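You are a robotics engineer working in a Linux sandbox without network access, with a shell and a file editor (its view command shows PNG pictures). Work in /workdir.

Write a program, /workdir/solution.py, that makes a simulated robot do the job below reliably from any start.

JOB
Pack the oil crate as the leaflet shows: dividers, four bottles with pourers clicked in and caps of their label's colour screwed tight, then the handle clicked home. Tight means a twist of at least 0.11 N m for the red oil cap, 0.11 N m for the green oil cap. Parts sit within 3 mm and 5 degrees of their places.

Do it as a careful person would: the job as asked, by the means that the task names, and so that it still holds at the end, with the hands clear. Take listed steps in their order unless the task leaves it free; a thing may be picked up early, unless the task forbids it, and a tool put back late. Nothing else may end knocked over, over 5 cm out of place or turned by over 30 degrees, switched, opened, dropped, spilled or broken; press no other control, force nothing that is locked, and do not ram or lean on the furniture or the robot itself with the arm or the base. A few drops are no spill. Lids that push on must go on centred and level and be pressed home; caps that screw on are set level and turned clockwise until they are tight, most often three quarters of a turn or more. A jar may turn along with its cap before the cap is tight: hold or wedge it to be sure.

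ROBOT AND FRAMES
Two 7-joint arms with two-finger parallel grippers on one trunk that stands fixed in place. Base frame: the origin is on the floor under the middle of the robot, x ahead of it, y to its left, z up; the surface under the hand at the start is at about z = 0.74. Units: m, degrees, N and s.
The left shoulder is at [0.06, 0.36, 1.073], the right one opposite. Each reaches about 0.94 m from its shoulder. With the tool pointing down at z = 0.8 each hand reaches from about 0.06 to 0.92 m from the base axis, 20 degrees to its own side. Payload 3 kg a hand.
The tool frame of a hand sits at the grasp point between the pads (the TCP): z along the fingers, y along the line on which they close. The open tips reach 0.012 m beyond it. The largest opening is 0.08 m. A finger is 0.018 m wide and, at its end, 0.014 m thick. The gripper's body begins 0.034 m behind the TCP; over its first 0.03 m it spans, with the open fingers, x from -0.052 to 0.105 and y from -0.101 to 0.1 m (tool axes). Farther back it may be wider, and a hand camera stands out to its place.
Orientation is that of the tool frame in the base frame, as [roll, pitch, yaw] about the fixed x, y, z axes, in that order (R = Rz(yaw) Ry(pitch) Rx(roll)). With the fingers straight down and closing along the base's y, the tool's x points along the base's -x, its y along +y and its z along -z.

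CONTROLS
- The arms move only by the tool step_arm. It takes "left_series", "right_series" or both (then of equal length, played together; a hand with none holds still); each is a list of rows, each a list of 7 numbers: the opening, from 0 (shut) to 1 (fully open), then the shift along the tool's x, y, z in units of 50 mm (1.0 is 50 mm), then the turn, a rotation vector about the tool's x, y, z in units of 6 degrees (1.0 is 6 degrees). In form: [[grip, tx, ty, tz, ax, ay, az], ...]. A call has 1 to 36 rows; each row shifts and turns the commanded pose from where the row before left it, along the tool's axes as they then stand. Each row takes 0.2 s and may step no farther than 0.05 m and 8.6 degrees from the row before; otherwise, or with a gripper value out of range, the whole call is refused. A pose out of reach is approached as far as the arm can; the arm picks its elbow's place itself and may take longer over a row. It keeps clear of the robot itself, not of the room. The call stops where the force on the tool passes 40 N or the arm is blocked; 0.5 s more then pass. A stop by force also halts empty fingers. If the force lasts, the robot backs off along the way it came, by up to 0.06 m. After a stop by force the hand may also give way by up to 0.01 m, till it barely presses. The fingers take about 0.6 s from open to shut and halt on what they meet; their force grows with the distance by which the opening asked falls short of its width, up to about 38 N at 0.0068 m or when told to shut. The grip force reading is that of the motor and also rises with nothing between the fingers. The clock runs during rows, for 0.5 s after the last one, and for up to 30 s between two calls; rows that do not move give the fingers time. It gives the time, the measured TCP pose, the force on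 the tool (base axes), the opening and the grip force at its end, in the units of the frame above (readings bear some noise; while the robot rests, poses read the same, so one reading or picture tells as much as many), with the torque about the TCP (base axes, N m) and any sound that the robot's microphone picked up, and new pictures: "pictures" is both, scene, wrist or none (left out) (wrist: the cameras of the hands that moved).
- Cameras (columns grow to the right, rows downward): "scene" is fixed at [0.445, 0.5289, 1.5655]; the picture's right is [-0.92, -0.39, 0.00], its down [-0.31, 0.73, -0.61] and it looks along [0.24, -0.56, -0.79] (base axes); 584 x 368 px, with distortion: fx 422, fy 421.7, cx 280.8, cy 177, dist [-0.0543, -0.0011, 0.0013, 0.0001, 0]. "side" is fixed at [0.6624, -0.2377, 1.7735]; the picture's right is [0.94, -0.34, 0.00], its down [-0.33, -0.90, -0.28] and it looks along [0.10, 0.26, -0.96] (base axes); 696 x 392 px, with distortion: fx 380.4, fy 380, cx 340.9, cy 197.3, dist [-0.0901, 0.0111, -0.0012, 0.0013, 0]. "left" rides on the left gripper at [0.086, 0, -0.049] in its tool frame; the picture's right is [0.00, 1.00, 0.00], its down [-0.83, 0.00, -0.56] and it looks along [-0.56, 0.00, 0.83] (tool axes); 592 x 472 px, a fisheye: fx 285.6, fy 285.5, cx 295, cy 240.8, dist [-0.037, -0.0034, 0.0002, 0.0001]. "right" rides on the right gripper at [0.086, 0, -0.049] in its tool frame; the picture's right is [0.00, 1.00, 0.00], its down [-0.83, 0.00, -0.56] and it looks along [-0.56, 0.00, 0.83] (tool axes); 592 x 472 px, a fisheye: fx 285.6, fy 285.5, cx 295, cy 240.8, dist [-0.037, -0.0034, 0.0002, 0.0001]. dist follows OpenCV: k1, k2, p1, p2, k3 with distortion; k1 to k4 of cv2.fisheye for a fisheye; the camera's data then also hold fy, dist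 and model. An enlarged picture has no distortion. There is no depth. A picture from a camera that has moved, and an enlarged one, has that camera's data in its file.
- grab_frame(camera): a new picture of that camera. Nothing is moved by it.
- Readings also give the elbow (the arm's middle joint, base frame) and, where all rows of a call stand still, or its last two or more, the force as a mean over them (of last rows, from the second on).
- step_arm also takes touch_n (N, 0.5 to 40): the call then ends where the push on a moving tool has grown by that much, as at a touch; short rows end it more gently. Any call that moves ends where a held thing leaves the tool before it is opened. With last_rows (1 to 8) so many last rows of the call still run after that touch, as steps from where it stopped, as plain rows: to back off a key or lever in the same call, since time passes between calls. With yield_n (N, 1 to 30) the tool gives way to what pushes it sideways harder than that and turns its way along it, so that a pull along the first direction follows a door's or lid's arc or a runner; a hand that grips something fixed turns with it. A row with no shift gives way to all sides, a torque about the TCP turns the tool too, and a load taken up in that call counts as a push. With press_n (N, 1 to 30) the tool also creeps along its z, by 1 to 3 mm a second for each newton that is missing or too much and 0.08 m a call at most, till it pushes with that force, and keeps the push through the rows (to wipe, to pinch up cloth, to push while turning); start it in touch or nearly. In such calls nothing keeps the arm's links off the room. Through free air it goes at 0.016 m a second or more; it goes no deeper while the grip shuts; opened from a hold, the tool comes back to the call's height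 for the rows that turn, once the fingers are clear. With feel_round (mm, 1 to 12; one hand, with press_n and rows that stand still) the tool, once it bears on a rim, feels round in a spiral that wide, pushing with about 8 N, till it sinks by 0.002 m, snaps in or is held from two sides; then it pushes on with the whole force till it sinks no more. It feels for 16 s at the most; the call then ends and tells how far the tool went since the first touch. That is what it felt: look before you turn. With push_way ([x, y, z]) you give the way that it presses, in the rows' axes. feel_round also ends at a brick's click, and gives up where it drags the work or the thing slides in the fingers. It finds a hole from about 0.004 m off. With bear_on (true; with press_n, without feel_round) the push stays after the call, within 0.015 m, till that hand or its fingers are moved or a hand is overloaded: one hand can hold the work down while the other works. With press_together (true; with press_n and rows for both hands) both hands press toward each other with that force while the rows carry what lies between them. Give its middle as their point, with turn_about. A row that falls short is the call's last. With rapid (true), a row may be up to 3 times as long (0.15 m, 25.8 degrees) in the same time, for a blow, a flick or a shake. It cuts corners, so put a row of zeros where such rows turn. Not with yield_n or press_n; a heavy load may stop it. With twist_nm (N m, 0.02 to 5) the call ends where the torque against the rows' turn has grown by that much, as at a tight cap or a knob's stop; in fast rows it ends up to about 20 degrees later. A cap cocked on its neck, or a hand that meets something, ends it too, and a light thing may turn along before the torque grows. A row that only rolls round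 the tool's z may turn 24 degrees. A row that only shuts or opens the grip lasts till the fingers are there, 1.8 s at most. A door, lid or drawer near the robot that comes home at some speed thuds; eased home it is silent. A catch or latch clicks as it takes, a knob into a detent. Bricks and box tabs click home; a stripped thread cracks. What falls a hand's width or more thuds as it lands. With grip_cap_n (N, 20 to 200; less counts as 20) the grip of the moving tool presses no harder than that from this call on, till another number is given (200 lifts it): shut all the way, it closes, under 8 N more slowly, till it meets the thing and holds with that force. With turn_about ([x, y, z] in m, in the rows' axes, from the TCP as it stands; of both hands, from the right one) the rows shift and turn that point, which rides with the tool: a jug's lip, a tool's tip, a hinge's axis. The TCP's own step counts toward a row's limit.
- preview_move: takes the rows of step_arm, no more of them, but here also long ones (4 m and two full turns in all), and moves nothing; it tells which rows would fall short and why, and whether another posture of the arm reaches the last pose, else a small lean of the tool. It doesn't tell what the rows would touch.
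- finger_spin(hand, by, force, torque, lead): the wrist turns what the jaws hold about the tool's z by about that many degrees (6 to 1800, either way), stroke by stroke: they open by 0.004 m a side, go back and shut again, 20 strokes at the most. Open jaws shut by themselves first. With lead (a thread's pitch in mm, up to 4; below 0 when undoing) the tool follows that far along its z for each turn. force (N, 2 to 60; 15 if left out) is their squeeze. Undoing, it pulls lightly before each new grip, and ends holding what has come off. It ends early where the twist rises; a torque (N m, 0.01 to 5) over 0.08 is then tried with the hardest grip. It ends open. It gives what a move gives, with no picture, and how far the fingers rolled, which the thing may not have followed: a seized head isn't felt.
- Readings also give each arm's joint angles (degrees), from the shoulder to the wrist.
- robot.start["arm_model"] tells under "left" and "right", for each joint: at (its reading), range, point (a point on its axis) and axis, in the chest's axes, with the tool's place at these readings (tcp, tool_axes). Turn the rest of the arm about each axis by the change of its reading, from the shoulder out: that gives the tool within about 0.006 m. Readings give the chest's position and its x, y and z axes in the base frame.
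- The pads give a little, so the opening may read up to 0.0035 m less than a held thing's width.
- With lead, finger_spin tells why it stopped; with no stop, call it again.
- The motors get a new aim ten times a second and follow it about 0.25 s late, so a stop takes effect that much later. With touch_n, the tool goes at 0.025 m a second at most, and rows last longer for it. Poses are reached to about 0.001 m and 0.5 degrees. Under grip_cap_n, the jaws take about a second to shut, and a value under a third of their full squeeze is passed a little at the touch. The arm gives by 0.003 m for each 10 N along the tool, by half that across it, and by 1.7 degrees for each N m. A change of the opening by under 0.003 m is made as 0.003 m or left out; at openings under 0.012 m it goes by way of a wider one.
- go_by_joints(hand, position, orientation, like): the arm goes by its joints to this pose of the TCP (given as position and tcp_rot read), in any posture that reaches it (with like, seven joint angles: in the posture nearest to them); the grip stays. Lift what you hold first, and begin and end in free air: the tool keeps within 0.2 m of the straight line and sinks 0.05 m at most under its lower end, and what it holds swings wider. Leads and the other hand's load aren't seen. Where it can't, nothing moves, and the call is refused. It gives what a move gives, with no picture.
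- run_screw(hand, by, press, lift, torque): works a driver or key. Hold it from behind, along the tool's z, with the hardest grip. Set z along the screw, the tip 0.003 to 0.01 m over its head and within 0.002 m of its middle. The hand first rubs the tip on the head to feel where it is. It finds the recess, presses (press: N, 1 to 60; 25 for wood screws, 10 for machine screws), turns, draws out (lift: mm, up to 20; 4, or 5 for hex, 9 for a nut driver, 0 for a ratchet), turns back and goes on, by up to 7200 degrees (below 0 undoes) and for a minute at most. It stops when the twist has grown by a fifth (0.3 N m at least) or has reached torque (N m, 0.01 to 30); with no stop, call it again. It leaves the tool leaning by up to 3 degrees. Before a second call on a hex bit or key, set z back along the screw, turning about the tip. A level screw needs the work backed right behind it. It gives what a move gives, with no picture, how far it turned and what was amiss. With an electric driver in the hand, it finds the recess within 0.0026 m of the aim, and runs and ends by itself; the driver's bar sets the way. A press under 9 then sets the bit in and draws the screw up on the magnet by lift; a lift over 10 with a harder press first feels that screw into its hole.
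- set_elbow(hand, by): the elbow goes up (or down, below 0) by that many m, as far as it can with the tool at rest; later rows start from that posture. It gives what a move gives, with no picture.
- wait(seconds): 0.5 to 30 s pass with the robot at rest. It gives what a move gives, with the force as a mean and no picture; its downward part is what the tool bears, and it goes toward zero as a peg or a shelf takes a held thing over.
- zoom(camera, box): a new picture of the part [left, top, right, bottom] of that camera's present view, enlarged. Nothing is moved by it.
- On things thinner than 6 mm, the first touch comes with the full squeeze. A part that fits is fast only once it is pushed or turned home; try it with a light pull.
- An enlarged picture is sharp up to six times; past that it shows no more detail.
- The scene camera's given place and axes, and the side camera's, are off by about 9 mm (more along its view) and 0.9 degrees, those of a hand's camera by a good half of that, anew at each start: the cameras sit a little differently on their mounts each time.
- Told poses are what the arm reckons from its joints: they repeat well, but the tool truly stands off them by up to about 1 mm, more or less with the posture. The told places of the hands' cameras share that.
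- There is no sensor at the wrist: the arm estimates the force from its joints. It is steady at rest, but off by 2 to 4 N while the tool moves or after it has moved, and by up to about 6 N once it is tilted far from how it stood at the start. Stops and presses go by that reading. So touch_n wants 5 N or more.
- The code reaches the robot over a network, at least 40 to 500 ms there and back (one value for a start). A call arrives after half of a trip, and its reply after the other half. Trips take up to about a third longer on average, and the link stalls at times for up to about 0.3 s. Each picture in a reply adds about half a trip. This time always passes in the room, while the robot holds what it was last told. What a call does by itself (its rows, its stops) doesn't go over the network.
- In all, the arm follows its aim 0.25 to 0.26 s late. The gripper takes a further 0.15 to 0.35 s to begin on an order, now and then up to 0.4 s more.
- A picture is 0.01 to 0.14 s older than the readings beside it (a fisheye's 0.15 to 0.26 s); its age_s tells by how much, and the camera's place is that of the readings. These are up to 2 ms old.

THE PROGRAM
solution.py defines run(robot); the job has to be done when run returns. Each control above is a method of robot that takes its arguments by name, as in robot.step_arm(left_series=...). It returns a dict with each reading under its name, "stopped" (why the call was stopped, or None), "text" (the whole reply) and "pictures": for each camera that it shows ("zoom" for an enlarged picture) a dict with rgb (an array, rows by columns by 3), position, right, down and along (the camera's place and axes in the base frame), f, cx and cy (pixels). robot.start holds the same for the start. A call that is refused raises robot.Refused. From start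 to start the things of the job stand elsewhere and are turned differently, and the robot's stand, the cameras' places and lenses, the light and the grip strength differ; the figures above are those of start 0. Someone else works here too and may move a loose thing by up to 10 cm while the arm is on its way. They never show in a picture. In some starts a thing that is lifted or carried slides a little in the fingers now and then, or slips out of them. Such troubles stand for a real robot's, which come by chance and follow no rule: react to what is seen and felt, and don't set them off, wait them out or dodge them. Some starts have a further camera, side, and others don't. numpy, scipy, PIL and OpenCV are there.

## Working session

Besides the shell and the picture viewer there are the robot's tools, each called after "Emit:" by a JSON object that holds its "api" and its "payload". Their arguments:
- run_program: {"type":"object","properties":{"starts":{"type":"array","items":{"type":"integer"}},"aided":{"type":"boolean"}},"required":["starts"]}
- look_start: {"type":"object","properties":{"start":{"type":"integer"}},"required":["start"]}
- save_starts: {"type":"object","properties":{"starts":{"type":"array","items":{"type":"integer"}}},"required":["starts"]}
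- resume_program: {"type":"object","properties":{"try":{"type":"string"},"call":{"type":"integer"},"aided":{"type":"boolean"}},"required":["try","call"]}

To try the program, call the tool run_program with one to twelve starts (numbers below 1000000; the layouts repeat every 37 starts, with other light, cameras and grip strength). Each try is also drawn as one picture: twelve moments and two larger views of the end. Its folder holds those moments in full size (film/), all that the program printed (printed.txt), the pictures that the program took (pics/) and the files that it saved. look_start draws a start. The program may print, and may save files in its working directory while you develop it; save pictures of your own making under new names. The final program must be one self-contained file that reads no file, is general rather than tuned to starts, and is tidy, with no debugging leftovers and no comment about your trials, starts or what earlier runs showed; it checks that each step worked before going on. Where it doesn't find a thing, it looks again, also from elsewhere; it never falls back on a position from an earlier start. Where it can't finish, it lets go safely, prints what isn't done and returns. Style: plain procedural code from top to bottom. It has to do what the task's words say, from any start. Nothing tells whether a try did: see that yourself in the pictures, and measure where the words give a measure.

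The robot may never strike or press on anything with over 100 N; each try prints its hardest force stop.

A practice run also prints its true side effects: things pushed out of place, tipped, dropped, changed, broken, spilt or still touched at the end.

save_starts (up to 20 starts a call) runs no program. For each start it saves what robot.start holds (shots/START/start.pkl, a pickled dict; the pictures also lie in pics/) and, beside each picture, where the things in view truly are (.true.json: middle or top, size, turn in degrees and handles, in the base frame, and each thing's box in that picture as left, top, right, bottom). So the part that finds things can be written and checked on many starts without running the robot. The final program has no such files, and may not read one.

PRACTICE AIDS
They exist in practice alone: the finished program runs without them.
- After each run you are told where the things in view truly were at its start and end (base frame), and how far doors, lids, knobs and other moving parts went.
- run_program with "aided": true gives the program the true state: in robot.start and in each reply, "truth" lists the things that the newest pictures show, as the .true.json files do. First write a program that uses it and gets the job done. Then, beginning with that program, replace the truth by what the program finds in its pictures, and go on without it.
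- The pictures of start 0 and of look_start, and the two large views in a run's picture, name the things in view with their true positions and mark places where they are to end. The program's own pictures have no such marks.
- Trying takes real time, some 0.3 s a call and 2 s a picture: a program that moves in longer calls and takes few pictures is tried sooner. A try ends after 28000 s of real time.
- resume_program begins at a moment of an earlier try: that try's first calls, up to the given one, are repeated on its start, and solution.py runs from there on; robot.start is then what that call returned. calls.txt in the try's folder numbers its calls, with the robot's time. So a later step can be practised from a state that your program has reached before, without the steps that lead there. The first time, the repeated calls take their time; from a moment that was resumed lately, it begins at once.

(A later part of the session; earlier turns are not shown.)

```bash
cd /workdir && ls && wc -l src/*.py && cat build.py && cat src/a_*.py
```

```text
build.py
dev
exp1.py
exp2.py
exp3.py
exp4.py
exp5.py
exp6.py
exp7.py
lib0.py
pics
runs
shots
solution.py
src
src_v1
start0
tools
view
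  209 src/a_geom.py
   81 src/b_view.py
  245 src/c_fit.py
  195 src/d_find.py
   65 src/e_table.py
  177 src/f_arm.py
  177 src/g_plan.py
  198 src/h_look.py
  400 src/i_job.py
 1747 total
"""build.py [dev] [stop=N] [resume=TRY:CALL] [relook] [extra files...]: concatenates src/*.py (and dev files) into solution.py"""
import glob,sys,base64
text=''.join(open(f).read() for f in sorted(glob.glob('/workdir/src/[a-z]_*.py')))
for a in sys.argv[1:]:
    if a.startswith('stop='): text+='\nSTOP_STAGE=%s\n'%a[5:]
    if a=='relook': text+='\nRELOOK=True\n'
    if a.startswith('resume='):
        t,n=a[7:].split(':');text+='\nRESUME=(%d,%r)\n'%(int(n),base64.b64encode(open('/workdir/runs/%s/state%04d.pkl'%(t,int(n)),'rb').read()))
if 'dev' in sys.argv: text+='\n\n'+open('/workdir/dev/hook.py').read()
for f in sys.argv[1:]:
    if f.endswith('.py'): text+='\n\n'+open(f).read()
open('/workdir/solution.py','w').write(text)
compile(text,'solution.py','exec');print(len(text.split('\n')),'lines')
"""Packs the oil crate: dividers, bottles, pourers, caps, then the handle.

The hand cameras are calibrated on the fingers and the crate. Parts are found by
colour in several views and measured by fitting their edges, before each grip and
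again in the hand. Each step is checked by depth, force and sight. Units: m, degrees.
"""
from dataclasses import dataclass
from types import SimpleNamespace

import cv2
import numpy as np
from scipy.spatial import cKDTree
from scipy.spatial.transform import Rotation

HANDS = ("left", "right")
SHOULDER = {"left": np.array([0.06, 0.36, 1.073]), "right": np.array([0.06, -0.36, 1.073])}
TABLE = 0.74
TRAY = TABLE + 0.005
UP = np.array([0.0, 0.0, 1.0])

# All that the program knows while it runs; run() fills it.
world = SimpleNamespace()


@dataclass(eq=False)
class Thing:
    kind: str
    pose: np.ndarray
    holder: str = None          # the hand that holds it
    grip: np.ndarray = None     # its pose in the axes of that hand's tool
    origin: np.ndarray = None   # its pose before it was last taken
    seat: object = None         # where it is packed


# ---------------------------------------------------------------- poses

def vec(*values):
    return np.array(values, float)


def heading(yaw):
    return vec(np.cos(np.radians(yaw)), np.sin(np.radians(yaw)), 0)


def bearing(v):
    return np.degrees(np.arctan2(v[1], v[0]))


def wrap(angle, period=360):
    return (angle + period / 2) % period - period / 2


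def frame(place=(0, 0, 0), turn=(0, 0, 0)):
    """A 4 x 4 pose from a place and a rotation vector in degrees."""
    pose = np.eye(4)
    pose[:3, :3] = Rotation.from_rotvec(np.radians(turn)).as_matrix()
    pose[:3, 3] = place
    return pose


def upright(x, y, z, yaw=0.0):
    return frame((x, y, z), (0, 0, yaw))


def inverse(pose):
    return np.linalg.inv(pose)


def apply(pose, points):
    return np.asarray(points) @ pose[:3, :3].T + pose[:3, 3]


def shifted(pose, by):
    return frame(by) @ pose


def turn_of(pose):
    return np.degrees(Rotation.from_matrix(pose[:3, :3]).as_rotvec())


def tilt_of(pose):
    return np.degrees(np.arccos(np.clip(pose[2, 2], -1, 1)))


def yaw_of(pose):
    return bearing(pose[:3, 0])


def apart(a, b):
    """Level distance between the places of two poses."""
    return np.linalg.norm(a[:2, 3] - b[:2, 3])


def grid(*axes):
    return np.stack(np.meshgrid(*axes, indexing="ij"), -1).reshape(-1, len(axes))


def span(half, step):
    count = round(half / step)
    return np.arange(-count, count + 1) * step


# ---------------------------------------------------------------- shapes of the parts

def prism(outline, low, high, tint, pose=np.eye(4), smooth=False):
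    """A convex solid: an outline in mm, counter-clockwise, drawn out along z."""
    outline, low, high = np.array(outline) / 1000, low / 1000, high / 1000
    count = len(outline)
    sides = np.roll(outline, -1, axis=0) - outline
    normals = np.c_[sides[:, 1], -sides[:, 0], np.zeros(count)]
    normals = np.vstack([normals / np.linalg.norm(normals, axis=1)[:, None], -UP, UP]) @ pose[:3, :3].T
    foot = apply(pose, np.c_[outline, np.full(count, low)])
    top = apply(pose, np.c_[outline, np.full(count, high)])
    edges = []
    for i in range(count):
        j = (i + 1) % count
        edges += [(foot[i], foot[j], normals[i], normals[-2], False),
                  (top[i], top[j], normals[i], normals[-1], False),
                  (foot[j], top[j], normals[i], normals[j], smooth)]
    offsets = (normals * np.vstack([foot, foot[:1], top[:1]])).sum(1)
    return SimpleNamespace(normals=normals, offsets=offsets, edges=edges, tint=tint, corners=np.vstack([foot, top]))


def block(xs, ys, zs, tint=None, pose=np.eye(4)):
    (x0, x1), (y0, y1) = sorted(xs), sorted(ys)
    return prism([(x0, y0), (x1, y0), (x1, y1), (x0, y1)], *sorted(zs), tint, pose)


def drum(radius, low, high, tint, pose=np.eye(4)):
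    return prism([radius * heading(a)[:2] for a in np.arange(0, 360, 15)], low, high, tint, pose, True)


def rounded(half, radius, low, high, tint):
    outline = [(half - radius) * 2 ** 0.5 * heading(45 + k)[:2] + radius * heading(k + a)[:2]
               for k in (0, 90, 180, 270) for a in (0, 30, 60, 90)]
    return prism(outline, low, high, tint, smooth=True)


def depth_in(solid, points):
    return (solid.offsets - points @ solid.normals.T).min(-1)


def shape(solids, step):
    """Samples the edges of some solids, and fills them with points; solids without a tint show no edge."""
    rows, tints = [], []
    for solid in solids:
        for a, b, first, second, smooth in solid.edges if solid.tint else ():
            length = np.linalg.norm(b - a)
            count = max(1, round(length / step), min(4, int(length / 0.0012)) * (len(solid.edges) < 20))
            points = a + ((np.arange(count) + 0.5) / count)[:, None] * (b - a)
            for other in solids:
                if other is not solid and other.tint:
                    points = points[depth_in(other, points) < -1e-5]
            rows += [np.r_[point, (b - a) / length, first, second, smooth] for point in points]
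            tints += [solid.tint] * len(points)
    rows = np.array(rows)
    corners = np.vstack([solid.corners for solid in solids])
    low, high = corners.min(0), corners.max(0)
    cloud = grid(*[np.linspace(a + 1e-4, b - 1e-4, int((b - a) / 0.009) + 2) for a, b in zip(low, high)])
    cloud = cloud[np.any([depth_in(solid, cloud) > 0 for solid in solids], axis=0)]
    return SimpleNamespace(solids=solids, points=rows[:, :3], tangents=rows[:, 3:6], faces=(rows[:, 6:9], rows[:, 9:12]),
                           smooth=rows[:, 12] > 0, tints=np.array(tints), low=low, high=high, middle=(low + high) / 2,
                           hull=block(*1000 * np.array([low, high]).T), cloud=np.vstack([cloud, corners]))


def crate_shape():
    """The sockets lie on its x axis."""
    solids = [block((-52, 52), (-52, 52), (0, 8))]
    for k in range(4):
        side = upright(0, 0, 0, 90 * k)
        solids += [block((51.2, 60), (3.1, 60), (0, 66), "pine", side), block((51.2, 60), (-51.2, -3.1), (0, 66), "pine", side),
                   block((54.9, 60), (-3.1, 3.1), (0, 66), "pine", side)]
        if k % 2 == 0:
            solids += [block((67, 70.5), (-14.3, 14.3), (31, 60), "brass", side), block((60, 67), (10.3, 14.3), (31, 60), "brass", side),
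                       block((60, 67), (-14.3, -10.3), (31, 60), "brass", side)]
    return shape(solids, 0.005)


def divider_shape():
    """The slot opens toward its z axis."""
    half = [(3, 0), (54, 0), (54, 56), (5, 56), (3, 54)]
    halves = [prism(half, -2.5, 2.5, "pine", upright(0, 0, 0, yaw) @ frame(turn=(90, 0, 0))) for yaw in (0, 180)]
    return shape(halves + [block((-3, 3), (-2.5, 2.5), (0, 28), "pine")], 0.005)


def bottle_shape(colour):
    """The white labels face along its y axis."""
    labels = [block((-17, 17), (side * 22, side * 23.3), (40.5, 70.5), "any") for side in (1, -1)]
    return shape([rounded(22.5, 8, 0, 98, None), drum(15, 98, 112, None), drum(13, 112, 128, "glass"),
                  rounded(23, 8, 28, 80, colour)] + labels, 0.004)


def handle_shape():
    bar = frame((0, 0, 0.15), (0, 90, 0))
    return shape([block((60.5, 66), (-9, 9), (0, 160), "walnut"), block((-66, -60.5), (-9, 9), (0, 160), "walnut"),
                  drum(6.5, -60.5, 60.5, "walnut", bar)], 0.005)


SHAPES = {
    "crate": crate_shape(),
    "divider": divider_shape(),
    "red bottle": bottle_shape("red"),
    "green bottle": bottle_shape("green"),
    "pourer": shape([drum(6.2, 0, 1.5, None), drum(7.7, 1.5, 9, "white"), drum(11.4, 9, 12, "white"),
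                     drum(6.6, 12, 23, "white"), drum(3, 23.02, 23.04, "any")], 0.003),
    "red cap": shape([drum(16, 0, 29, "red"), drum(15.2, 29, 30, "red")], 0.004),
    "green cap": shape([drum(16, 0, 29, "green"), drum(15.2, 29, 30, "green")], 0.004),
    "handle": handle_shape(),
}
```

```bash
cd /workdir && cat src/b_*.py src/c_*.py
```

```text
# ---------------------------------------------------------------- pictures

NOMINAL_MOUNT = frame((0.086, 0, -0.049), (0, -34.2, 0)) @ frame(turn=(0, 0, 90))

# Straight edges of one finger in the tool's axes, from its pad's face, in mm.
FINGER_EDGES = np.array([
    [9.16, 9.4, 6.41, 9.29, 9.35, -2.83], [5.43, 8.07, -6.46, -4.68, 8.04, -6.53], [-8.2, 6.41, -6.3, -8.2, 1.87, -6.2],
    [8.55, 11.28, 9.56, 8.55, 2.15, 9.56], [9.19, 14.31, 6.6, 9.3, 14.3, -1.83], [9.84, 16.43, -8.41, 10.83, 22.9, -19.71],
    [11.02, 25.12, -25.31, 11.1, 25.09, -31.1], [-8.18, 9.37, -9.53, -9.32, 14.47, -17.98]]) / 1000
PALM_EDGE = np.array([[14.8, -60, -35.1, 14.8, 60, -35.1]]) / 1000


def make_view(hand, picture, place, width):
    """A picture as logarithmic brightness and two hues, with the pose of the tool that took it."""
    axes = np.column_stack([picture["right"], picture["down"], picture["along"]])
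    tool = frame(place)
    tool[:3, :3] = Rotation.from_matrix(axes @ NOMINAL_MOUNT[:3, :3].T).as_matrix()
    mix = np.array([[0.33, 1, 0], [0.45, -1, 1], [0.22, 0, -1]], np.float32)
    image = cv2.GaussianBlur(np.log(picture["rgb"].astype(np.float32) + 20) @ mix, (0, 0), 0.8)
    return SimpleNamespace(hand=hand, image=image, tool=tool, width=width, maps={},
                           focal=vec(picture["f"], picture.get("fy", picture["f"])), middle=vec(picture["cx"], picture["cy"]),
                           lens=picture["dist"] if picture.get("model") == "fisheye" else None)


def camera_of(view):
    return view.tool @ world.mount[view.hand]


def pixels(view, points):
    """Where points given in the camera's axes show in its picture."""
    if view.lens is None:
        scale = 1 / np.maximum(points[..., 2], 1e-4)
    else:
        radius = np.hypot(points[..., 0], points[..., 1]) + 1e-9
        angle = np.arctan2(radius, points[..., 2])
        scale = angle * np.polyval([*view.lens[3::-1], 1], angle * angle) / radius
    return view.middle + view.focal * points[..., :2] * scale[..., None]


def project(view, points):
    return pixels(view, apply(inverse(camera_of(view)), points))


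def in_picture(view, spots):
    rows, columns = view.image.shape[:2]
    inside = (spots.min(-1) > 5) & (spots[..., 0] < columns - 6) & (spots[..., 1] < rows - 6)
    return inside if view.lens is None else inside & (np.linalg.norm(spots - view.middle, axis=-1) < 282)


def sample(image, spots):
    rows = spots.reshape(len(spots), -1, 2).astype(np.float32, copy=False)
    values = cv2.remap(image, rows, None, cv2.INTER_LINEAR, borderMode=cv2.BORDER_REPLICATE)
    return values.reshape(spots.shape[:-1] + image.shape[2:])


def hidden(eye, points, solids):
    """Which points lie behind one of the solids, seen from the eye."""
    rays = points - eye
    reach = 1 - 0.0006 / np.linalg.norm(rays, axis=1)
    behind = np.zeros(len(points), bool)
    for solid in solids:
        room, speed = solid.offsets - 5e-5 - solid.normals @ eye, rays @ solid.normals.T
        steps = room / np.where(abs(speed) < 1e-12, 1e-12, speed)
        enter = np.where(speed <= -1e-12, steps, 0).max(1)
        behind |= enter < np.minimum(np.where(speed > -1e-12, steps, 1).min(1), reach)
    return behind


def hand_solids(width):
    half = 500 * width
    solids = [block((-34, 22), (-105, 105), (-130, -33))]
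    for side in (1, -1):
        solids += [block((-10, 10), (side * half, side * (half + 16)), (-8, 11)),
                   block((-12, 12), (side * (half + 7), side * (half + 27)), (-34, -8))]
    return solids


def behind_hand(view, points):
    return hidden(world.mount[view.hand][:3, 3], apply(inverse(view.tool), points), hand_solids(view.width))


def ramp(values, zero, one):
    return np.clip((values - zero) / (one - zero), 0, 1)


def tint_map(view, tint):
    """How much each pixel looks like a material, judged against the wood of the table."""
    if tint not in view.maps:
        light, red, yellow = np.moveaxis(view.image - world.wood[view.hand], 2, 0)
        pale = ramp(red, -0.05, -0.1) * ramp(red, -0.3, -0.22) * ramp(yellow, -0.07, -0.13)
        if tint == "red":
            likeness = ramp(red, 0.2, 0.4) * ramp(yellow - 0.3 * red, -0.14, -0.24)
        elif tint == "green":
            likeness = ramp(red, -0.2, -0.36)
        elif tint == "white":
            likeness = pale * ramp(light, -0.5, -0.2)
        elif tint == "pine":
            likeness = ramp(red, 0.035, 0.075) * ramp(red, 0.38, 0.3) * ramp(yellow, -0.04, 0.02) * ramp(yellow, 0.34, 0.26)
        elif tint == "walnut":
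            likeness = ramp(red + 0.4 * yellow, 0.03, 0.08) * ramp(red, 0.42, 0.32) * ramp(light, 0.0, -0.2) * ramp(yellow, 0.34, 0.26)
        elif tint == "brass":
            likeness = ramp(yellow - red, 0.05, 0.16) * ramp(red, -0.2, -0.12)
        elif tint == "glass":
            likeness = ramp(red, -0.02, -0.06) * ramp(red, -0.26, -0.18) * ramp(yellow, -0.1, -0.04) * ramp(light, -0.9, -0.6)
        elif tint == "table":
            likeness = ramp(abs(red), 0.1, 0.06) * ramp(abs(yellow - 0.01), 0.12, 0.07) * ramp(light, -0.6, -0.4)
        elif tint == "tray":
            likeness = ramp(light, -0.2, -0.35) * ramp(yellow, -0.08, -0.14)
        elif tint == "bright":
            likeness = light + 2 * yellow
        else:
            likeness = np.ones_like(light)
        view.maps[tint] = likeness.astype(np.float32)
    return view.maps[tint]


# ---------------------------------------------------------------- fitting edges

def pose_in(thing, view):
    """Where a thing was when the picture was taken: a held one rides with its tool."""
    return view.tool @ thing.grip if thing.holder == view.hand else thing.pose


def in_sight(view, points, apart_from):
    """Which points are in the picture and behind neither the hand nor a known thing."""
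    eye = camera_of(view)[:3, 3]
    seen = in_picture(view, project(view, points)) & ~behind_hand(view, points)
    for other in world.things:
        if other is not apart_from and seen.any():
            back = inverse(pose_in(other, view))
            own_eye, own_points = apply(back, eye), apply(back, points)
            near = seen & hidden(own_eye, own_points, [SHAPES[other.kind].hull])
            if near.any():
                seen[near] = ~hidden(own_eye, own_points[near], SHAPES[other.kind].solids)
    return seen


def outline(view, thing, pose, limit=400):
    """Samples of the edges that the thing would show at this pose, in its own axes."""
    model = SHAPES[thing.kind]
    eye = apply(inverse(pose), camera_of(view)[:3, 3])
    first, second = [((eye - model.points) * face).sum(1) > 0 for face in model.faces]
    keep = np.flatnonzero(np.where(model.smooth, first != second, first | second))
    keep = keep[~hidden(eye, model.points[keep], model.solids)]
    keep = keep[in_sight(view, apply(pose, model.points[keep]), thing)]
    keep = keep[np.unique(np.linspace(0, len(keep) - 1, min(limit, len(keep))).astype(int))]
    return SimpleNamespace(view=view, points=model.points[keep], tangents=model.tangents[keep], tints=model.tints[keep],
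                           inward=-(model.faces[0] + model.faces[1])[keep], crease=(first & second)[keep])


def trace(edges, pose):
    """Pixel places of edge samples at a pose in the camera's axes, and their normals toward the inside."""
    spots = pixels(edges.view, apply(pose, edges.points))
    along = pixels(edges.view, apply(pose, edges.points + 1e-4 * edges.tangents)) - spots
    inward = pixels(edges.view, apply(pose, edges.points + 1e-4 * edges.inward)) - spots
    normals = along[:, ::-1] * [1, -1] / (np.linalg.norm(along, axis=1)[:, None] + 1e-12)
    return spots, normals * np.where((normals * inward).sum(1) < 0, -1, 1)[:, None]


def tint_at(edges, spots):
    likeness = np.zeros(spots.shape[:-1], np.float32)
    for tint in set(edges.tints):
        likeness[edges.tints == tint] = sample(tint_map(edges.view, tint), spots[edges.tints == tint])
    return likeness


def contrast(edges, spots, normals, gap):
    """The step across each sample, and how well the colours on its two sides suit the thing."""
    image = edges.view.image
    spots, near, far = [values.astype(np.float32) for values in (spots, gap * normals, np.maximum(gap, 2.5) * normals)]
    step = np.sqrt((sample(image, spots + near) - sample(image, spots - near)) ** 2 @ np.ones(3, np.float32))
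    inner, outer = tint_at(edges, spots + far), tint_at(edges, spots - far)
    either = edges.crease[:, None] | (edges.tints == "any")[:, None]
    return step, 0.15 + 0.85 * np.where(either, np.maximum(inner, outer), inner * (1 - 0.4 * outer))


def slopes(all_edges, poses, values, free):
    """How the samples' pixels move with each of the free values."""
    moved = []
    for nudged in [values] + [values + 1e-5 * np.eye(len(values))[k] for k in free]:
        moved.append(np.vstack([pixels(edges.view, apply(pose, edges.points)) for edges, pose in zip(all_edges, poses(nudged))]))
    rates = (np.stack(moved[1:], -1) - moved[0][..., None]) / 1e-5
    return np.split(rates, np.cumsum([len(edges.points) for edges in all_edges])[:-1])


def search(all_edges, poses, values, ranges):
    """Tries a grid of values within the ranges and returns those under which the edges show best."""
    free = np.flatnonzero(ranges)
    count = {1: 20, 2: 12, 3: 7, 4: 4}[len(free)]
    tries = grid(*[span(ranges[k], ranges[k] / count) for k in free])
    score = np.zeros(len(tries))
    for edges, pose, rates in zip(all_edges, poses(values), slopes(all_edges, poses, values, free)):
        spots, normals = trace(edges, pose)
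        stride = np.linalg.norm(np.einsum("nik,ni->nk", rates, normals) * ranges[free] / count, axis=1)
        gap = np.clip(0.7 * stride, 1.3, 8)[:, None, None]
        step, suits = contrast(edges, spots[:, None] + tries @ rates.swapaxes(1, 2), normals[:, None], gap)
        score += ramp(stride, 0, 0.3 * stride.max() + 1e-9) @ (step / (step + 0.15) * suits)
    best = values.copy()
    best[free] += tries[np.argmax(score * (1 - 0.03 * ((tries / ranges[free]) ** 2).sum(1)))]
    return best


def nearest_edge(edges, pose, window):
    """Offset in pixels to the likeliest edge across each sample, and a weight for it."""
    spots, normals = trace(edges, pose)
    offsets = span(2 * window + 1, 0.5)
    line = spots[:, None] + normals[:, None] * offsets[:, None]
    sideways = normals[:, None, ::-1] * [1, -1]
    step, suits = np.mean([contrast(edges, line + k * sideways, normals[:, None], 1.0) for k in (-1.2, 0, 1.2)], axis=0)
    peak = (step >= np.roll(step, -1, 1)) & (step > np.roll(step, 1, 1))
    peak[:, [0, -1]] = False
    best = np.clip((peak * suits * step / (step + 0.15) * np.exp(-0.5 * (offsets / window) ** 2)).argmax(1), 1, len(offsets) - 2)
    rows = np.arange(len(best))
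    before, top, after = step[rows, best - 1], step[rows, best], step[rows, best + 1]
    offset = offsets[best] + peak[rows, best] * 0.25 * (before - after) / np.minimum(before - 2 * top + after, -1e-6)
    return offset, peak[rows, best] * suits[rows, best] * ramp(top, 0.025, 0.1), normals


def settle(all_edges, poses, values, spreads, windows):
    """Robust least squares on the edges; returns the values and the share of the samples that agree."""
    free = np.flatnonzero(spreads)
    values, start = values.copy(), values[free]
    for window in windows:
        found = [nearest_edge(edges, pose, window) for edges, pose in zip(all_edges, poses(values))]
        offset, weight, normals = [np.concatenate(part) for part in zip(*found)]
        rates = np.einsum("nik,ni->nk", np.vstack(slopes(all_edges, poses, values, free)), normals)
        stiffness, change = 1 / spreads[free] ** 2, np.zeros(len(free))
        for scale in (1, 0.6, 0.4):
            weighted = rates.T * weight / (1 + ((offset - rates @ change) / (window * scale)) ** 2) ** 2
            change = np.linalg.solve(weighted @ rates + np.diag(stiffness), weighted @ offset + stiffness * (start - values[free]))
        values[free] += change
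    return values, np.mean(weight * ramp(abs(offset - rates @ change), 2.0, 1.0))


def fit_pose(thing, views, ranges, spreads, pivot=None):
    """Fits a thing to its edges. Ranges and spreads are shifts and turns in the pivot's axes.

    Returns the pose (of a held thing: in the tool's axes), how well it fits, and how many samples told.
    """
    pose = thing.grip if thing.holder else thing.pose
    pivot = frame(apply(pose, SHAPES[thing.kind].middle)) if pivot is None else pivot
    bases = [view.tool if thing.holder else np.eye(4) for view in views]
    ranges, spreads = np.array(ranges, float), np.array(spreads, float)
    quality = count = 0
    for scale in (1, 0.25, 0):
        if scale and not ranges.any():
            continue
        seen = [(outline(view, thing, base @ pose, 400 if scale == 0 else 40 + 120 // len(views)), inverse(camera_of(view)) @ base)
                for view, base in zip(views, bases)]
        seen = [(edges, lens) for edges, lens in seen if len(edges.points) > 5]
        if not seen:
            return pose, 0, 0

        def moved(values):
            return pivot @ frame(values[:3], values[3:]) @ inverse(pivot) @ pose

        def poses(values):
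            changed = moved(values)
            return [lens @ changed for _, lens in seen]

        all_edges = [edges for edges, _ in seen]
        if scale:
            values = search(all_edges, poses, np.zeros(6), ranges * scale)
        else:
            values, quality = settle(all_edges, poses, np.zeros(6), spreads, (3, 2, 1.5))
            count = sum(len(edges.points) for edges in all_edges)
        pose = moved(values)
    return pose, quality, count


def finger_edges(view, with_palm):
    half = vec(0, view.width / 2, 0, 0, view.width / 2, 0)
    lines = [(FINGER_EDGES + half) * [1, side, 1, 1, side, 1] for side in (1, -1)] + [PALM_EDGE] * (2 * with_palm)
    starts, ends = np.vstack(lines)[:, :3], np.vstack(lines)[:, 3:]
    points = np.vstack([starts + part * (ends - starts) for part in np.linspace(0, 1, 6)])
    tangents = np.tile((ends - starts) / np.linalg.norm(ends - starts, axis=1)[:, None], (6, 1))
    seen = in_picture(view, pixels(view, apply(inverse(world.mount[view.hand]), points)))
    return SimpleNamespace(view=view, points=points[seen], tangents=tangents[seen], inward=tangents[seen],
                           tints=np.full(seen.sum(), "any"), crease=np.ones(seen.sum(), bool))


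def remounted(hand, values):
    """The camera's mount after a shift, and a turn about the grasp point."""
    return frame(values[:3], values[3:6]) @ world.mount[hand]


def calibrate_on_fingers(hand, views):
    for ranges in (vec(0.018, 0.014, 0.024, 0, 0, 0), vec(0.004, 0.004, 0.004, 0, 0, 0), None):
        all_edges = [finger_edges(view, True) for view in views]

        def poses(values):
            return [inverse(remounted(hand, values))] * len(views)

        if ranges is None:
            values, quality = settle(all_edges, poses, np.zeros(6), vec(0.01, 0.01, 0.01, 0.6, 0.6, 0.6), (3, 2, 1.5, 1.2, 1.2))
        else:
            values = search(all_edges, poses, np.zeros(6), ranges)
        world.mount[hand] = remounted(hand, values)
    return quality


def calibrate_on_crate(hand, views):
    """Trims the mount so that the fingers still fit and all views agree on one place of the crate."""
    crate = world.crate
    on_fingers = [finger_edges(view, False) for view in views]
    on_crate = [edges for edges in (outline(view, crate, crate.pose) for view in views) if len(edges.points) > 30]

    def poses(values):
        back = inverse(remounted(hand, values))
        pose = crate.pose @ frame(values[6:9], (0, 0, values[9]))
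        return [back] * len(on_fingers) + [back @ inverse(edges.view.tool) @ pose for edges in on_crate]

    spreads = vec(0.001, 0.001, 0.001, 0.4, 0.4, 0.4, 0.002, 0.002, 0.001, 1)
    values, _ = settle(on_fingers + on_crate, poses, np.zeros(10), spreads, (2.5, 2, 1.5, 1.2, 1.2))
    world.mount[hand] = remounted(hand, values)
    return values


def measure_wood(hand, views):
    """The colour that this hand's camera gives the table."""
    points = grid(np.arange(0.58, 0.9, 0.01), np.arange(-0.5, 0.45, 0.01), [TABLE])
    colours = np.vstack([sample(view.image, project(view, points))[in_sight(view, points, None)] for view in views])
    light, red, yellow = colours.T
    world.wood[hand] = np.median(colours[(light > np.percentile(light, 40)) & (yellow > 0.12) & (yellow < 0.5) & (abs(red - 0.15) < 0.17)], axis=0)
```

```bash
cd /workdir && cat src/d_*.py src/e_*.py
```

```text
# ---------------------------------------------------------------- finding things

CELL = 0.002
AREA = ((0.38, 1.08), (-0.78, 0.62))

# For each kind, the ways it can rest: its turn, the period of its yaw, and (height, tint) of telling cuts through it.
RESTS = {
    "crate": [((0, 0, 0), 180, [(0.057, "pine"), (0.05, "brass")])],
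    "red bottle": [((0, 0, 0), 180, [(0.124, "glass"), (0.045, "red")]), ((0, 90, 0), 360, [(0.025, "glass"), (0.03, "red")])],
    "green bottle": [((0, 0, 0), 180, [(0.124, "glass"), (0.045, "green")]), ((0, 90, 0), 360, [(0.025, "glass"), (0.03, "green")])],
    "handle": [((0, 0, 0), 180, [(0.15, "walnut"), (0.11, "walnut"), (0.06, "walnut")]),
               ((90, 0, 0), 360, [(0.009, "walnut")])],
    "divider": [((0, 0, 0), 180, [(0.052, "pine"), (0.035, "pine")]), ((180, 0, 0), 180, [(0.052, "pine"), (0.035, "pine")]),
                ((90, 0, 0), 360, [(0.003, "pine")])],
    "red cap": [((0, 0, 0), 0, [(0.026, "red")]), ((0, 90, 0), 360, [(0.016, "red")])],
    "green cap": [((0, 0, 0), 0, [(0.026, "green")]), ((0, 90, 0), 360, [(0.016, "green")])],
    "pourer": [((0, 0, 0), 0, [(0.0105, "white")]), ((0, 112, 0), 360, [(0.0105, "white")]), ((0, 70, 0), 360, [(0.0105, "white")])],
}
COUNTS = {"crate": 1, "red bottle": 2, "green bottle": 2, "handle": 1, "divider": 2, "red cap": 2, "green cap": 2, "pourer": 4}

# The quality of a fit from which on a thing counts as seen, and that from which on no better fit is looked for.
GOOD_FIT = {"crate": 0.45, "bottle": 0.35, "handle": 0.4, "divider": 0.5, "cap": 0.55, "pourer": 0.55}
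CLEAR_FIT = {"crate": 0.72, "bottle": 0.45, "handle": 0.55, "divider": 0.65, "cap": 0.7, "pourer": 0.7}


def family(thing):
    return thing.kind.split()[-1]


def middle_of(thing):
    return apply(thing.pose, SHAPES[thing.kind].middle)


def cloud_of(thing):
    return apply(thing.pose, SHAPES[thing.kind].cloud)


def resting(kind, turn):
    """The pose of a kind that rests on z = 0 with this turn, its middle over the origin."""
    pose = frame(turn=turn)
    middle = apply(pose, SHAPES[kind].middle)
    return shifted(pose, (-middle[0], -middle[1], -apply(pose, SHAPES[kind].cloud)[:, 2].min()))


def cells_of(area):
    xs, ys = [np.arange(low, high, CELL) for low, high in area]
    return grid(xs, ys, [0.0]).reshape(len(xs), len(ys), 3)


def layer(views, cells, tint, height):
    """The mean likeness to a tint over the views in a level cut through the room, and the weight of those views."""
    total, weights = np.zeros(cells.shape[:2], np.float32), np.zeros(cells.shape[:2], np.float32)
    coarse = cells[::4, ::4] + height * UP

    def spread_out(values):
        to_fine = np.array([[0.25, 0, 0], [0, 0.25, 0]])
        return cv2.warpAffine(values.astype(np.float32), to_fine, total.shape[::-1], flags=cv2.INTER_LINEAR | cv2.WARP_INVERSE_MAP,
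                              borderMode=cv2.BORDER_REPLICATE)

    for view in views:
        rays = apply(inverse(view.tool), coarse) - world.mount[view.hand][:3, 3]
        spots = project(view, coarse)
        clear = in_picture(view, spots) & (rays[..., 2] > -0.85 * rays[..., 0])
        weight = spread_out(clear / (1 + (np.linalg.norm(rays, axis=-1) / 0.4) ** 4))
        total += weight * cv2.remap(tint_map(view, tint), spread_out(spots), None, cv2.INTER_LINEAR)
        weights += weight
    return total / (weights + 0.1), weights


def stencil(kind, pose, height, tint):
    """A kernel that favours the tint in a cut through the thing, and disfavours it round about."""
    model = SHAPES[kind]
    reach = span(np.linalg.norm(model.high - model.low) / 2 + 0.016, CELL)
    points = apply(inverse(pose), grid(reach, reach, [height]))
    inside, solid = np.zeros(len(points), bool), np.zeros(len(points), bool)
    for part in model.solids:
        within = depth_in(part, points) > 0
        solid |= within
        inside |= within & (part.tint == tint)
    inside, solid = [mask.reshape(len(reach), -1).astype(np.uint8) for mask in (inside, solid)]
    if kind == "crate":
        solid = cv2.morphologyEx(solid, cv2.MORPH_CLOSE, np.ones((55, 55), np.uint8), borderValue=0)
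    distance = cv2.distanceTransform(1 - solid, cv2.DIST_L2, 3) * CELL
    around = (distance > 0.005) & (distance < 0.014)
    return (inside / inside.sum() - 0.8 * around / around.sum()).astype(np.float32)


def guesses(kind, views, area, limit):
    """Likely poses of a kind, grouped by place, best first."""
    cells = cells_of(area)
    maps = []
    for turn, period, cuts in RESTS[kind]:
        rest = resting(kind, turn)
        layers = [(layer(views, cells, tint, TABLE + 0.003 + height)[0], stencil(kind, rest, height, tint)) for height, tint in cuts]
        yaws = np.arange(0, period, 6 if kind in ("crate", "divider", "handle") else 20) if period else [0]
        best, best_yaw = np.full(cells.shape[:2], -1.0), np.zeros(cells.shape[:2])
        for yaw in yaws:
            score = 0
            for likeness, kernel in layers:
                spin = cv2.getRotationMatrix2D(((len(kernel) - 1) / 2,) * 2, float(yaw), 1)
                score = score + np.log(np.maximum(cv2.filter2D(likeness, -1, cv2.warpAffine(kernel, spin, kernel.shape)), 0) + 0.05)
            score = np.exp(score / len(layers)) - 0.05
            best_yaw[score > best] = yaw
            best = np.maximum(best, score)
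        maps.append((rest, best, best_yaw))
    overall = np.max([best for _, best, _ in maps], axis=0)
    for _ in range(limit):
        top = np.unravel_index(overall.argmax(), overall.shape)
        if overall[top] < 0.08:
            return
        near = np.linalg.norm(cells - cells[top], axis=2) < (0.03 if kind in ("crate", "handle", "divider") else 0.016)
        poses = []
        for rest, best, best_yaw in maps:
            peak = np.unravel_index((best * near).argmax(), near.shape)
            if best[peak] > 0.6 * overall[top]:
                poses.append(upright(*cells[peak][:2], TABLE + 0.003, best_yaw[peak]) @ rest)
        overall[near] = 0
        yield poses


def is_round(thing):
    return family(thing) in ("cap", "pourer")


def nearest_views(thing, views, count):
    points = cloud_of(thing)[::7]
    merit = [in_sight(view, points, thing).mean() * view.focal[0] / np.linalg.norm(camera_of(view)[:3, 3] - middle_of(thing))
             for view in views]
    return [views[k] for k in np.argsort(merit)[::-1][:count] if merit[k] > 0.3 * max(merit)]


def fit_resting(thing, views, shift, turn, rise=0.002):
    """Fits a thing that rests on a level surface; returns its pose and the quality of the fit."""
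    slant = min(tilt_of(thing.pose), 180 - tilt_of(thing.pose))
    turn = 0 if is_round(thing) and slant < 10 else turn
    sway = 6 if thing.kind == "divider" and slant < 20 and not thing.seat else 0
    pivot = upright(*middle_of(thing) - (0.022 * UP if sway else 0), yaw_of(thing.pose))
    pose, quality, count = fit_pose(thing, views, (shift, shift, 0, sway * (len(views) < 3), 0, turn), (0.005, 0.005, rise, sway / 3, 0, turn), pivot)
    return pose, quality * min(1, count / 30)


def is_inside_another(thing):
    return any((depth_in(SHAPES[other.kind].hull, apply(inverse(other.pose), cloud_of(thing))) > 0.001).mean() > 0.25
               for other in world.things)


def look_alikes(kind, pose):
    """The poses that a guess can't tell from its own."""
    lying = 20 < tilt_of(pose) < 160
    turns = [(0, 0, 0), (0, 0, 180)] if lying else [(0, 0, 0)]
    if "bottle" in kind and not lying:
        turns += [(0, 0, 45), (0, 0, 90), (0, 0, 135)]
    if kind == "pourer" and not lying:
        turns += [(180, 0, 0)]
    middle = apply(pose, SHAPES[kind].middle)
    spins = (0, 90) if "bottle" in kind and lying else (0,)
    return [frame(middle, turn) @ shifted(pose, -middle) @ upright(0, 0, 0, spin) for turn in turns for spin in spins]


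def judge(kind, poses, views):
    """Fits each guess at one place, and returns the best as a thing with the quality of its fit."""
    best, best_quality = None, -1
    for pose in [alike for pose in poses for alike in look_alikes(kind, pose)]:
        thing = Thing(kind, pose)
        if is_inside_another(thing):
            continue
        turn = 8 if kind in ("crate", "divider", "handle") else 25
        thing.pose, quality = fit_resting(thing, nearest_views(thing, views, 4), 0.008, turn)
        quality += 0.04 * (tilt_of(pose) < 10 and is_round(thing))
        if quality > best_quality and not is_inside_another(thing):
            best, best_quality = thing, quality
    return best, best_quality


def around(place, reach):
    return [(middle - reach, middle + reach) for middle in place[:2]]


def missing_count(kind):
    return COUNTS[kind] - sum(thing.kind == kind for thing in world.things)


def find_missing(views, kind, area=AREA):
    """Looks in the views for the things of a kind that aren't known; adds and returns those found."""
    found = []
    for poses in guesses(kind, views, area, 2 * missing_count(kind) + 5) if missing_count(kind) else ():
        thing, quality = judge(kind, poses, views)
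        if thing and quality > GOOD_FIT[family(thing)]:
            world.things.append(thing)
            found.append(thing)
        if not missing_count(kind):
            break
    return found


# ---------------------------------------------------------------- the table and its trays

TRAY_HALF = vec(0.15, 0.125)

# Half sizes and heights of the stands in which some parts come.
STANDS = {"divider": ((0.04, 0.012), 0.017), "handle": ((0.076, 0.018), 0.03)}


def find_trays(views, cells):
    dark = layer(views, cells, "tray", TABLE + 0.008)[0]
    reach = span(0.23, CELL)
    points = grid(reach, reach, [0.0])
    yaws, scores = np.arange(-15, 16, 1.5), []
    for yaw in yaws:
        outside = (abs(apply(upright(0, 0, 0, -yaw), points)[:, :2]) - TRAY_HALF).max(1).reshape(len(reach), -1)
        kernel = (-np.sign(outside) * (abs(outside) < 0.02)).astype(np.float32)
        scores.append(cv2.filter2D(dark, -1, kernel / kernel.clip(0).sum(), borderType=cv2.BORDER_CONSTANT))
    scores, trays = np.array(scores), []
    for _ in range(2):
        turn, *place = np.unravel_index(scores.argmax(), scores.shape)
        if scores.max() < 0.3:
            break
        trays.append(upright(*cells[tuple(place)][:2], TABLE, yaws[turn]))
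        scores[:, np.linalg.norm(cells - cells[tuple(place)], axis=2) < 0.24] = 0
    return trays


def off_tray(points):
    """Level distance from the nearest tray's outline; below zero on a tray."""
    return np.min([(abs(apply(inverse(tray), points)[..., :2]) - TRAY_HALF).max(-1) for tray in world.trays], axis=0)


def level_at(points):
    return np.where(off_tray(points) < 0, TRAY, TABLE)[()]


def room_at(points):
    """How far the level surface goes on around each point."""
    return sample(world.room, (points[..., 1::-1] - (AREA[1][0], AREA[0][0])) / CELL)


def map_table(views):
    """Maps where there is level room, and what stands in the hands' way besides the parts."""
    cells = cells_of(AREA)
    outside = off_tray(cells)
    xs, ys = cells[..., 0], cells[..., 1]
    across = (ys[0] > ys[outside < 0].min() - 0.14) & (ys[0] < ys[outside < 0].max() + 0.14)
    wood = layer(views, cells, "table", TABLE)[0]
    profile = np.median((wood + layer(views, cells, "bright", TABLE)[0])[:, across], axis=1)
    front = xs[2:-2, 0][np.argmax((profile[4:] - profile[:-4]) * (abs(xs[2:-2, 0] - xs[outside < 0].min() + 0.08) < 0.075))]

    parts = np.vstack([cloud_of(thing) for thing in world.things])
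    near_part = cKDTree(parts[:, :2]).query(cells[..., :2], distance_upper_bound=0.03)[0] < 0.03
    strange = ((wood < 0.3) & (outside > 0.006) & ~near_part & (xs > front)).astype(np.uint8)
    strange = cv2.blur(strange.astype(np.float32), (21, 21)) > 0.5
    heights = np.minimum(0.01 + 1.2 * CELL * np.cumsum(strange, axis=0), 0.22) * strange
    heights[(outside > -0.012) & (outside < 0.002)] = 0.012
    for pose, half, height in world.stands:
        heights[(abs(apply(inverse(pose), cells)[..., :2]) < half).all(-1)] = height

    level = (heights == 0) & (xs > front) & (xs < xs[outside < 0].max()) & across
    world.room = cv2.distanceTransform(np.pad(level, 1).astype(np.uint8), cv2.DIST_L2, 5)[1:-1, 1:-1] * CELL
    world.fixtures = (cells + (TABLE + heights)[..., None] * UP)[::4, ::4][heights[::4, ::4] > 0]
```

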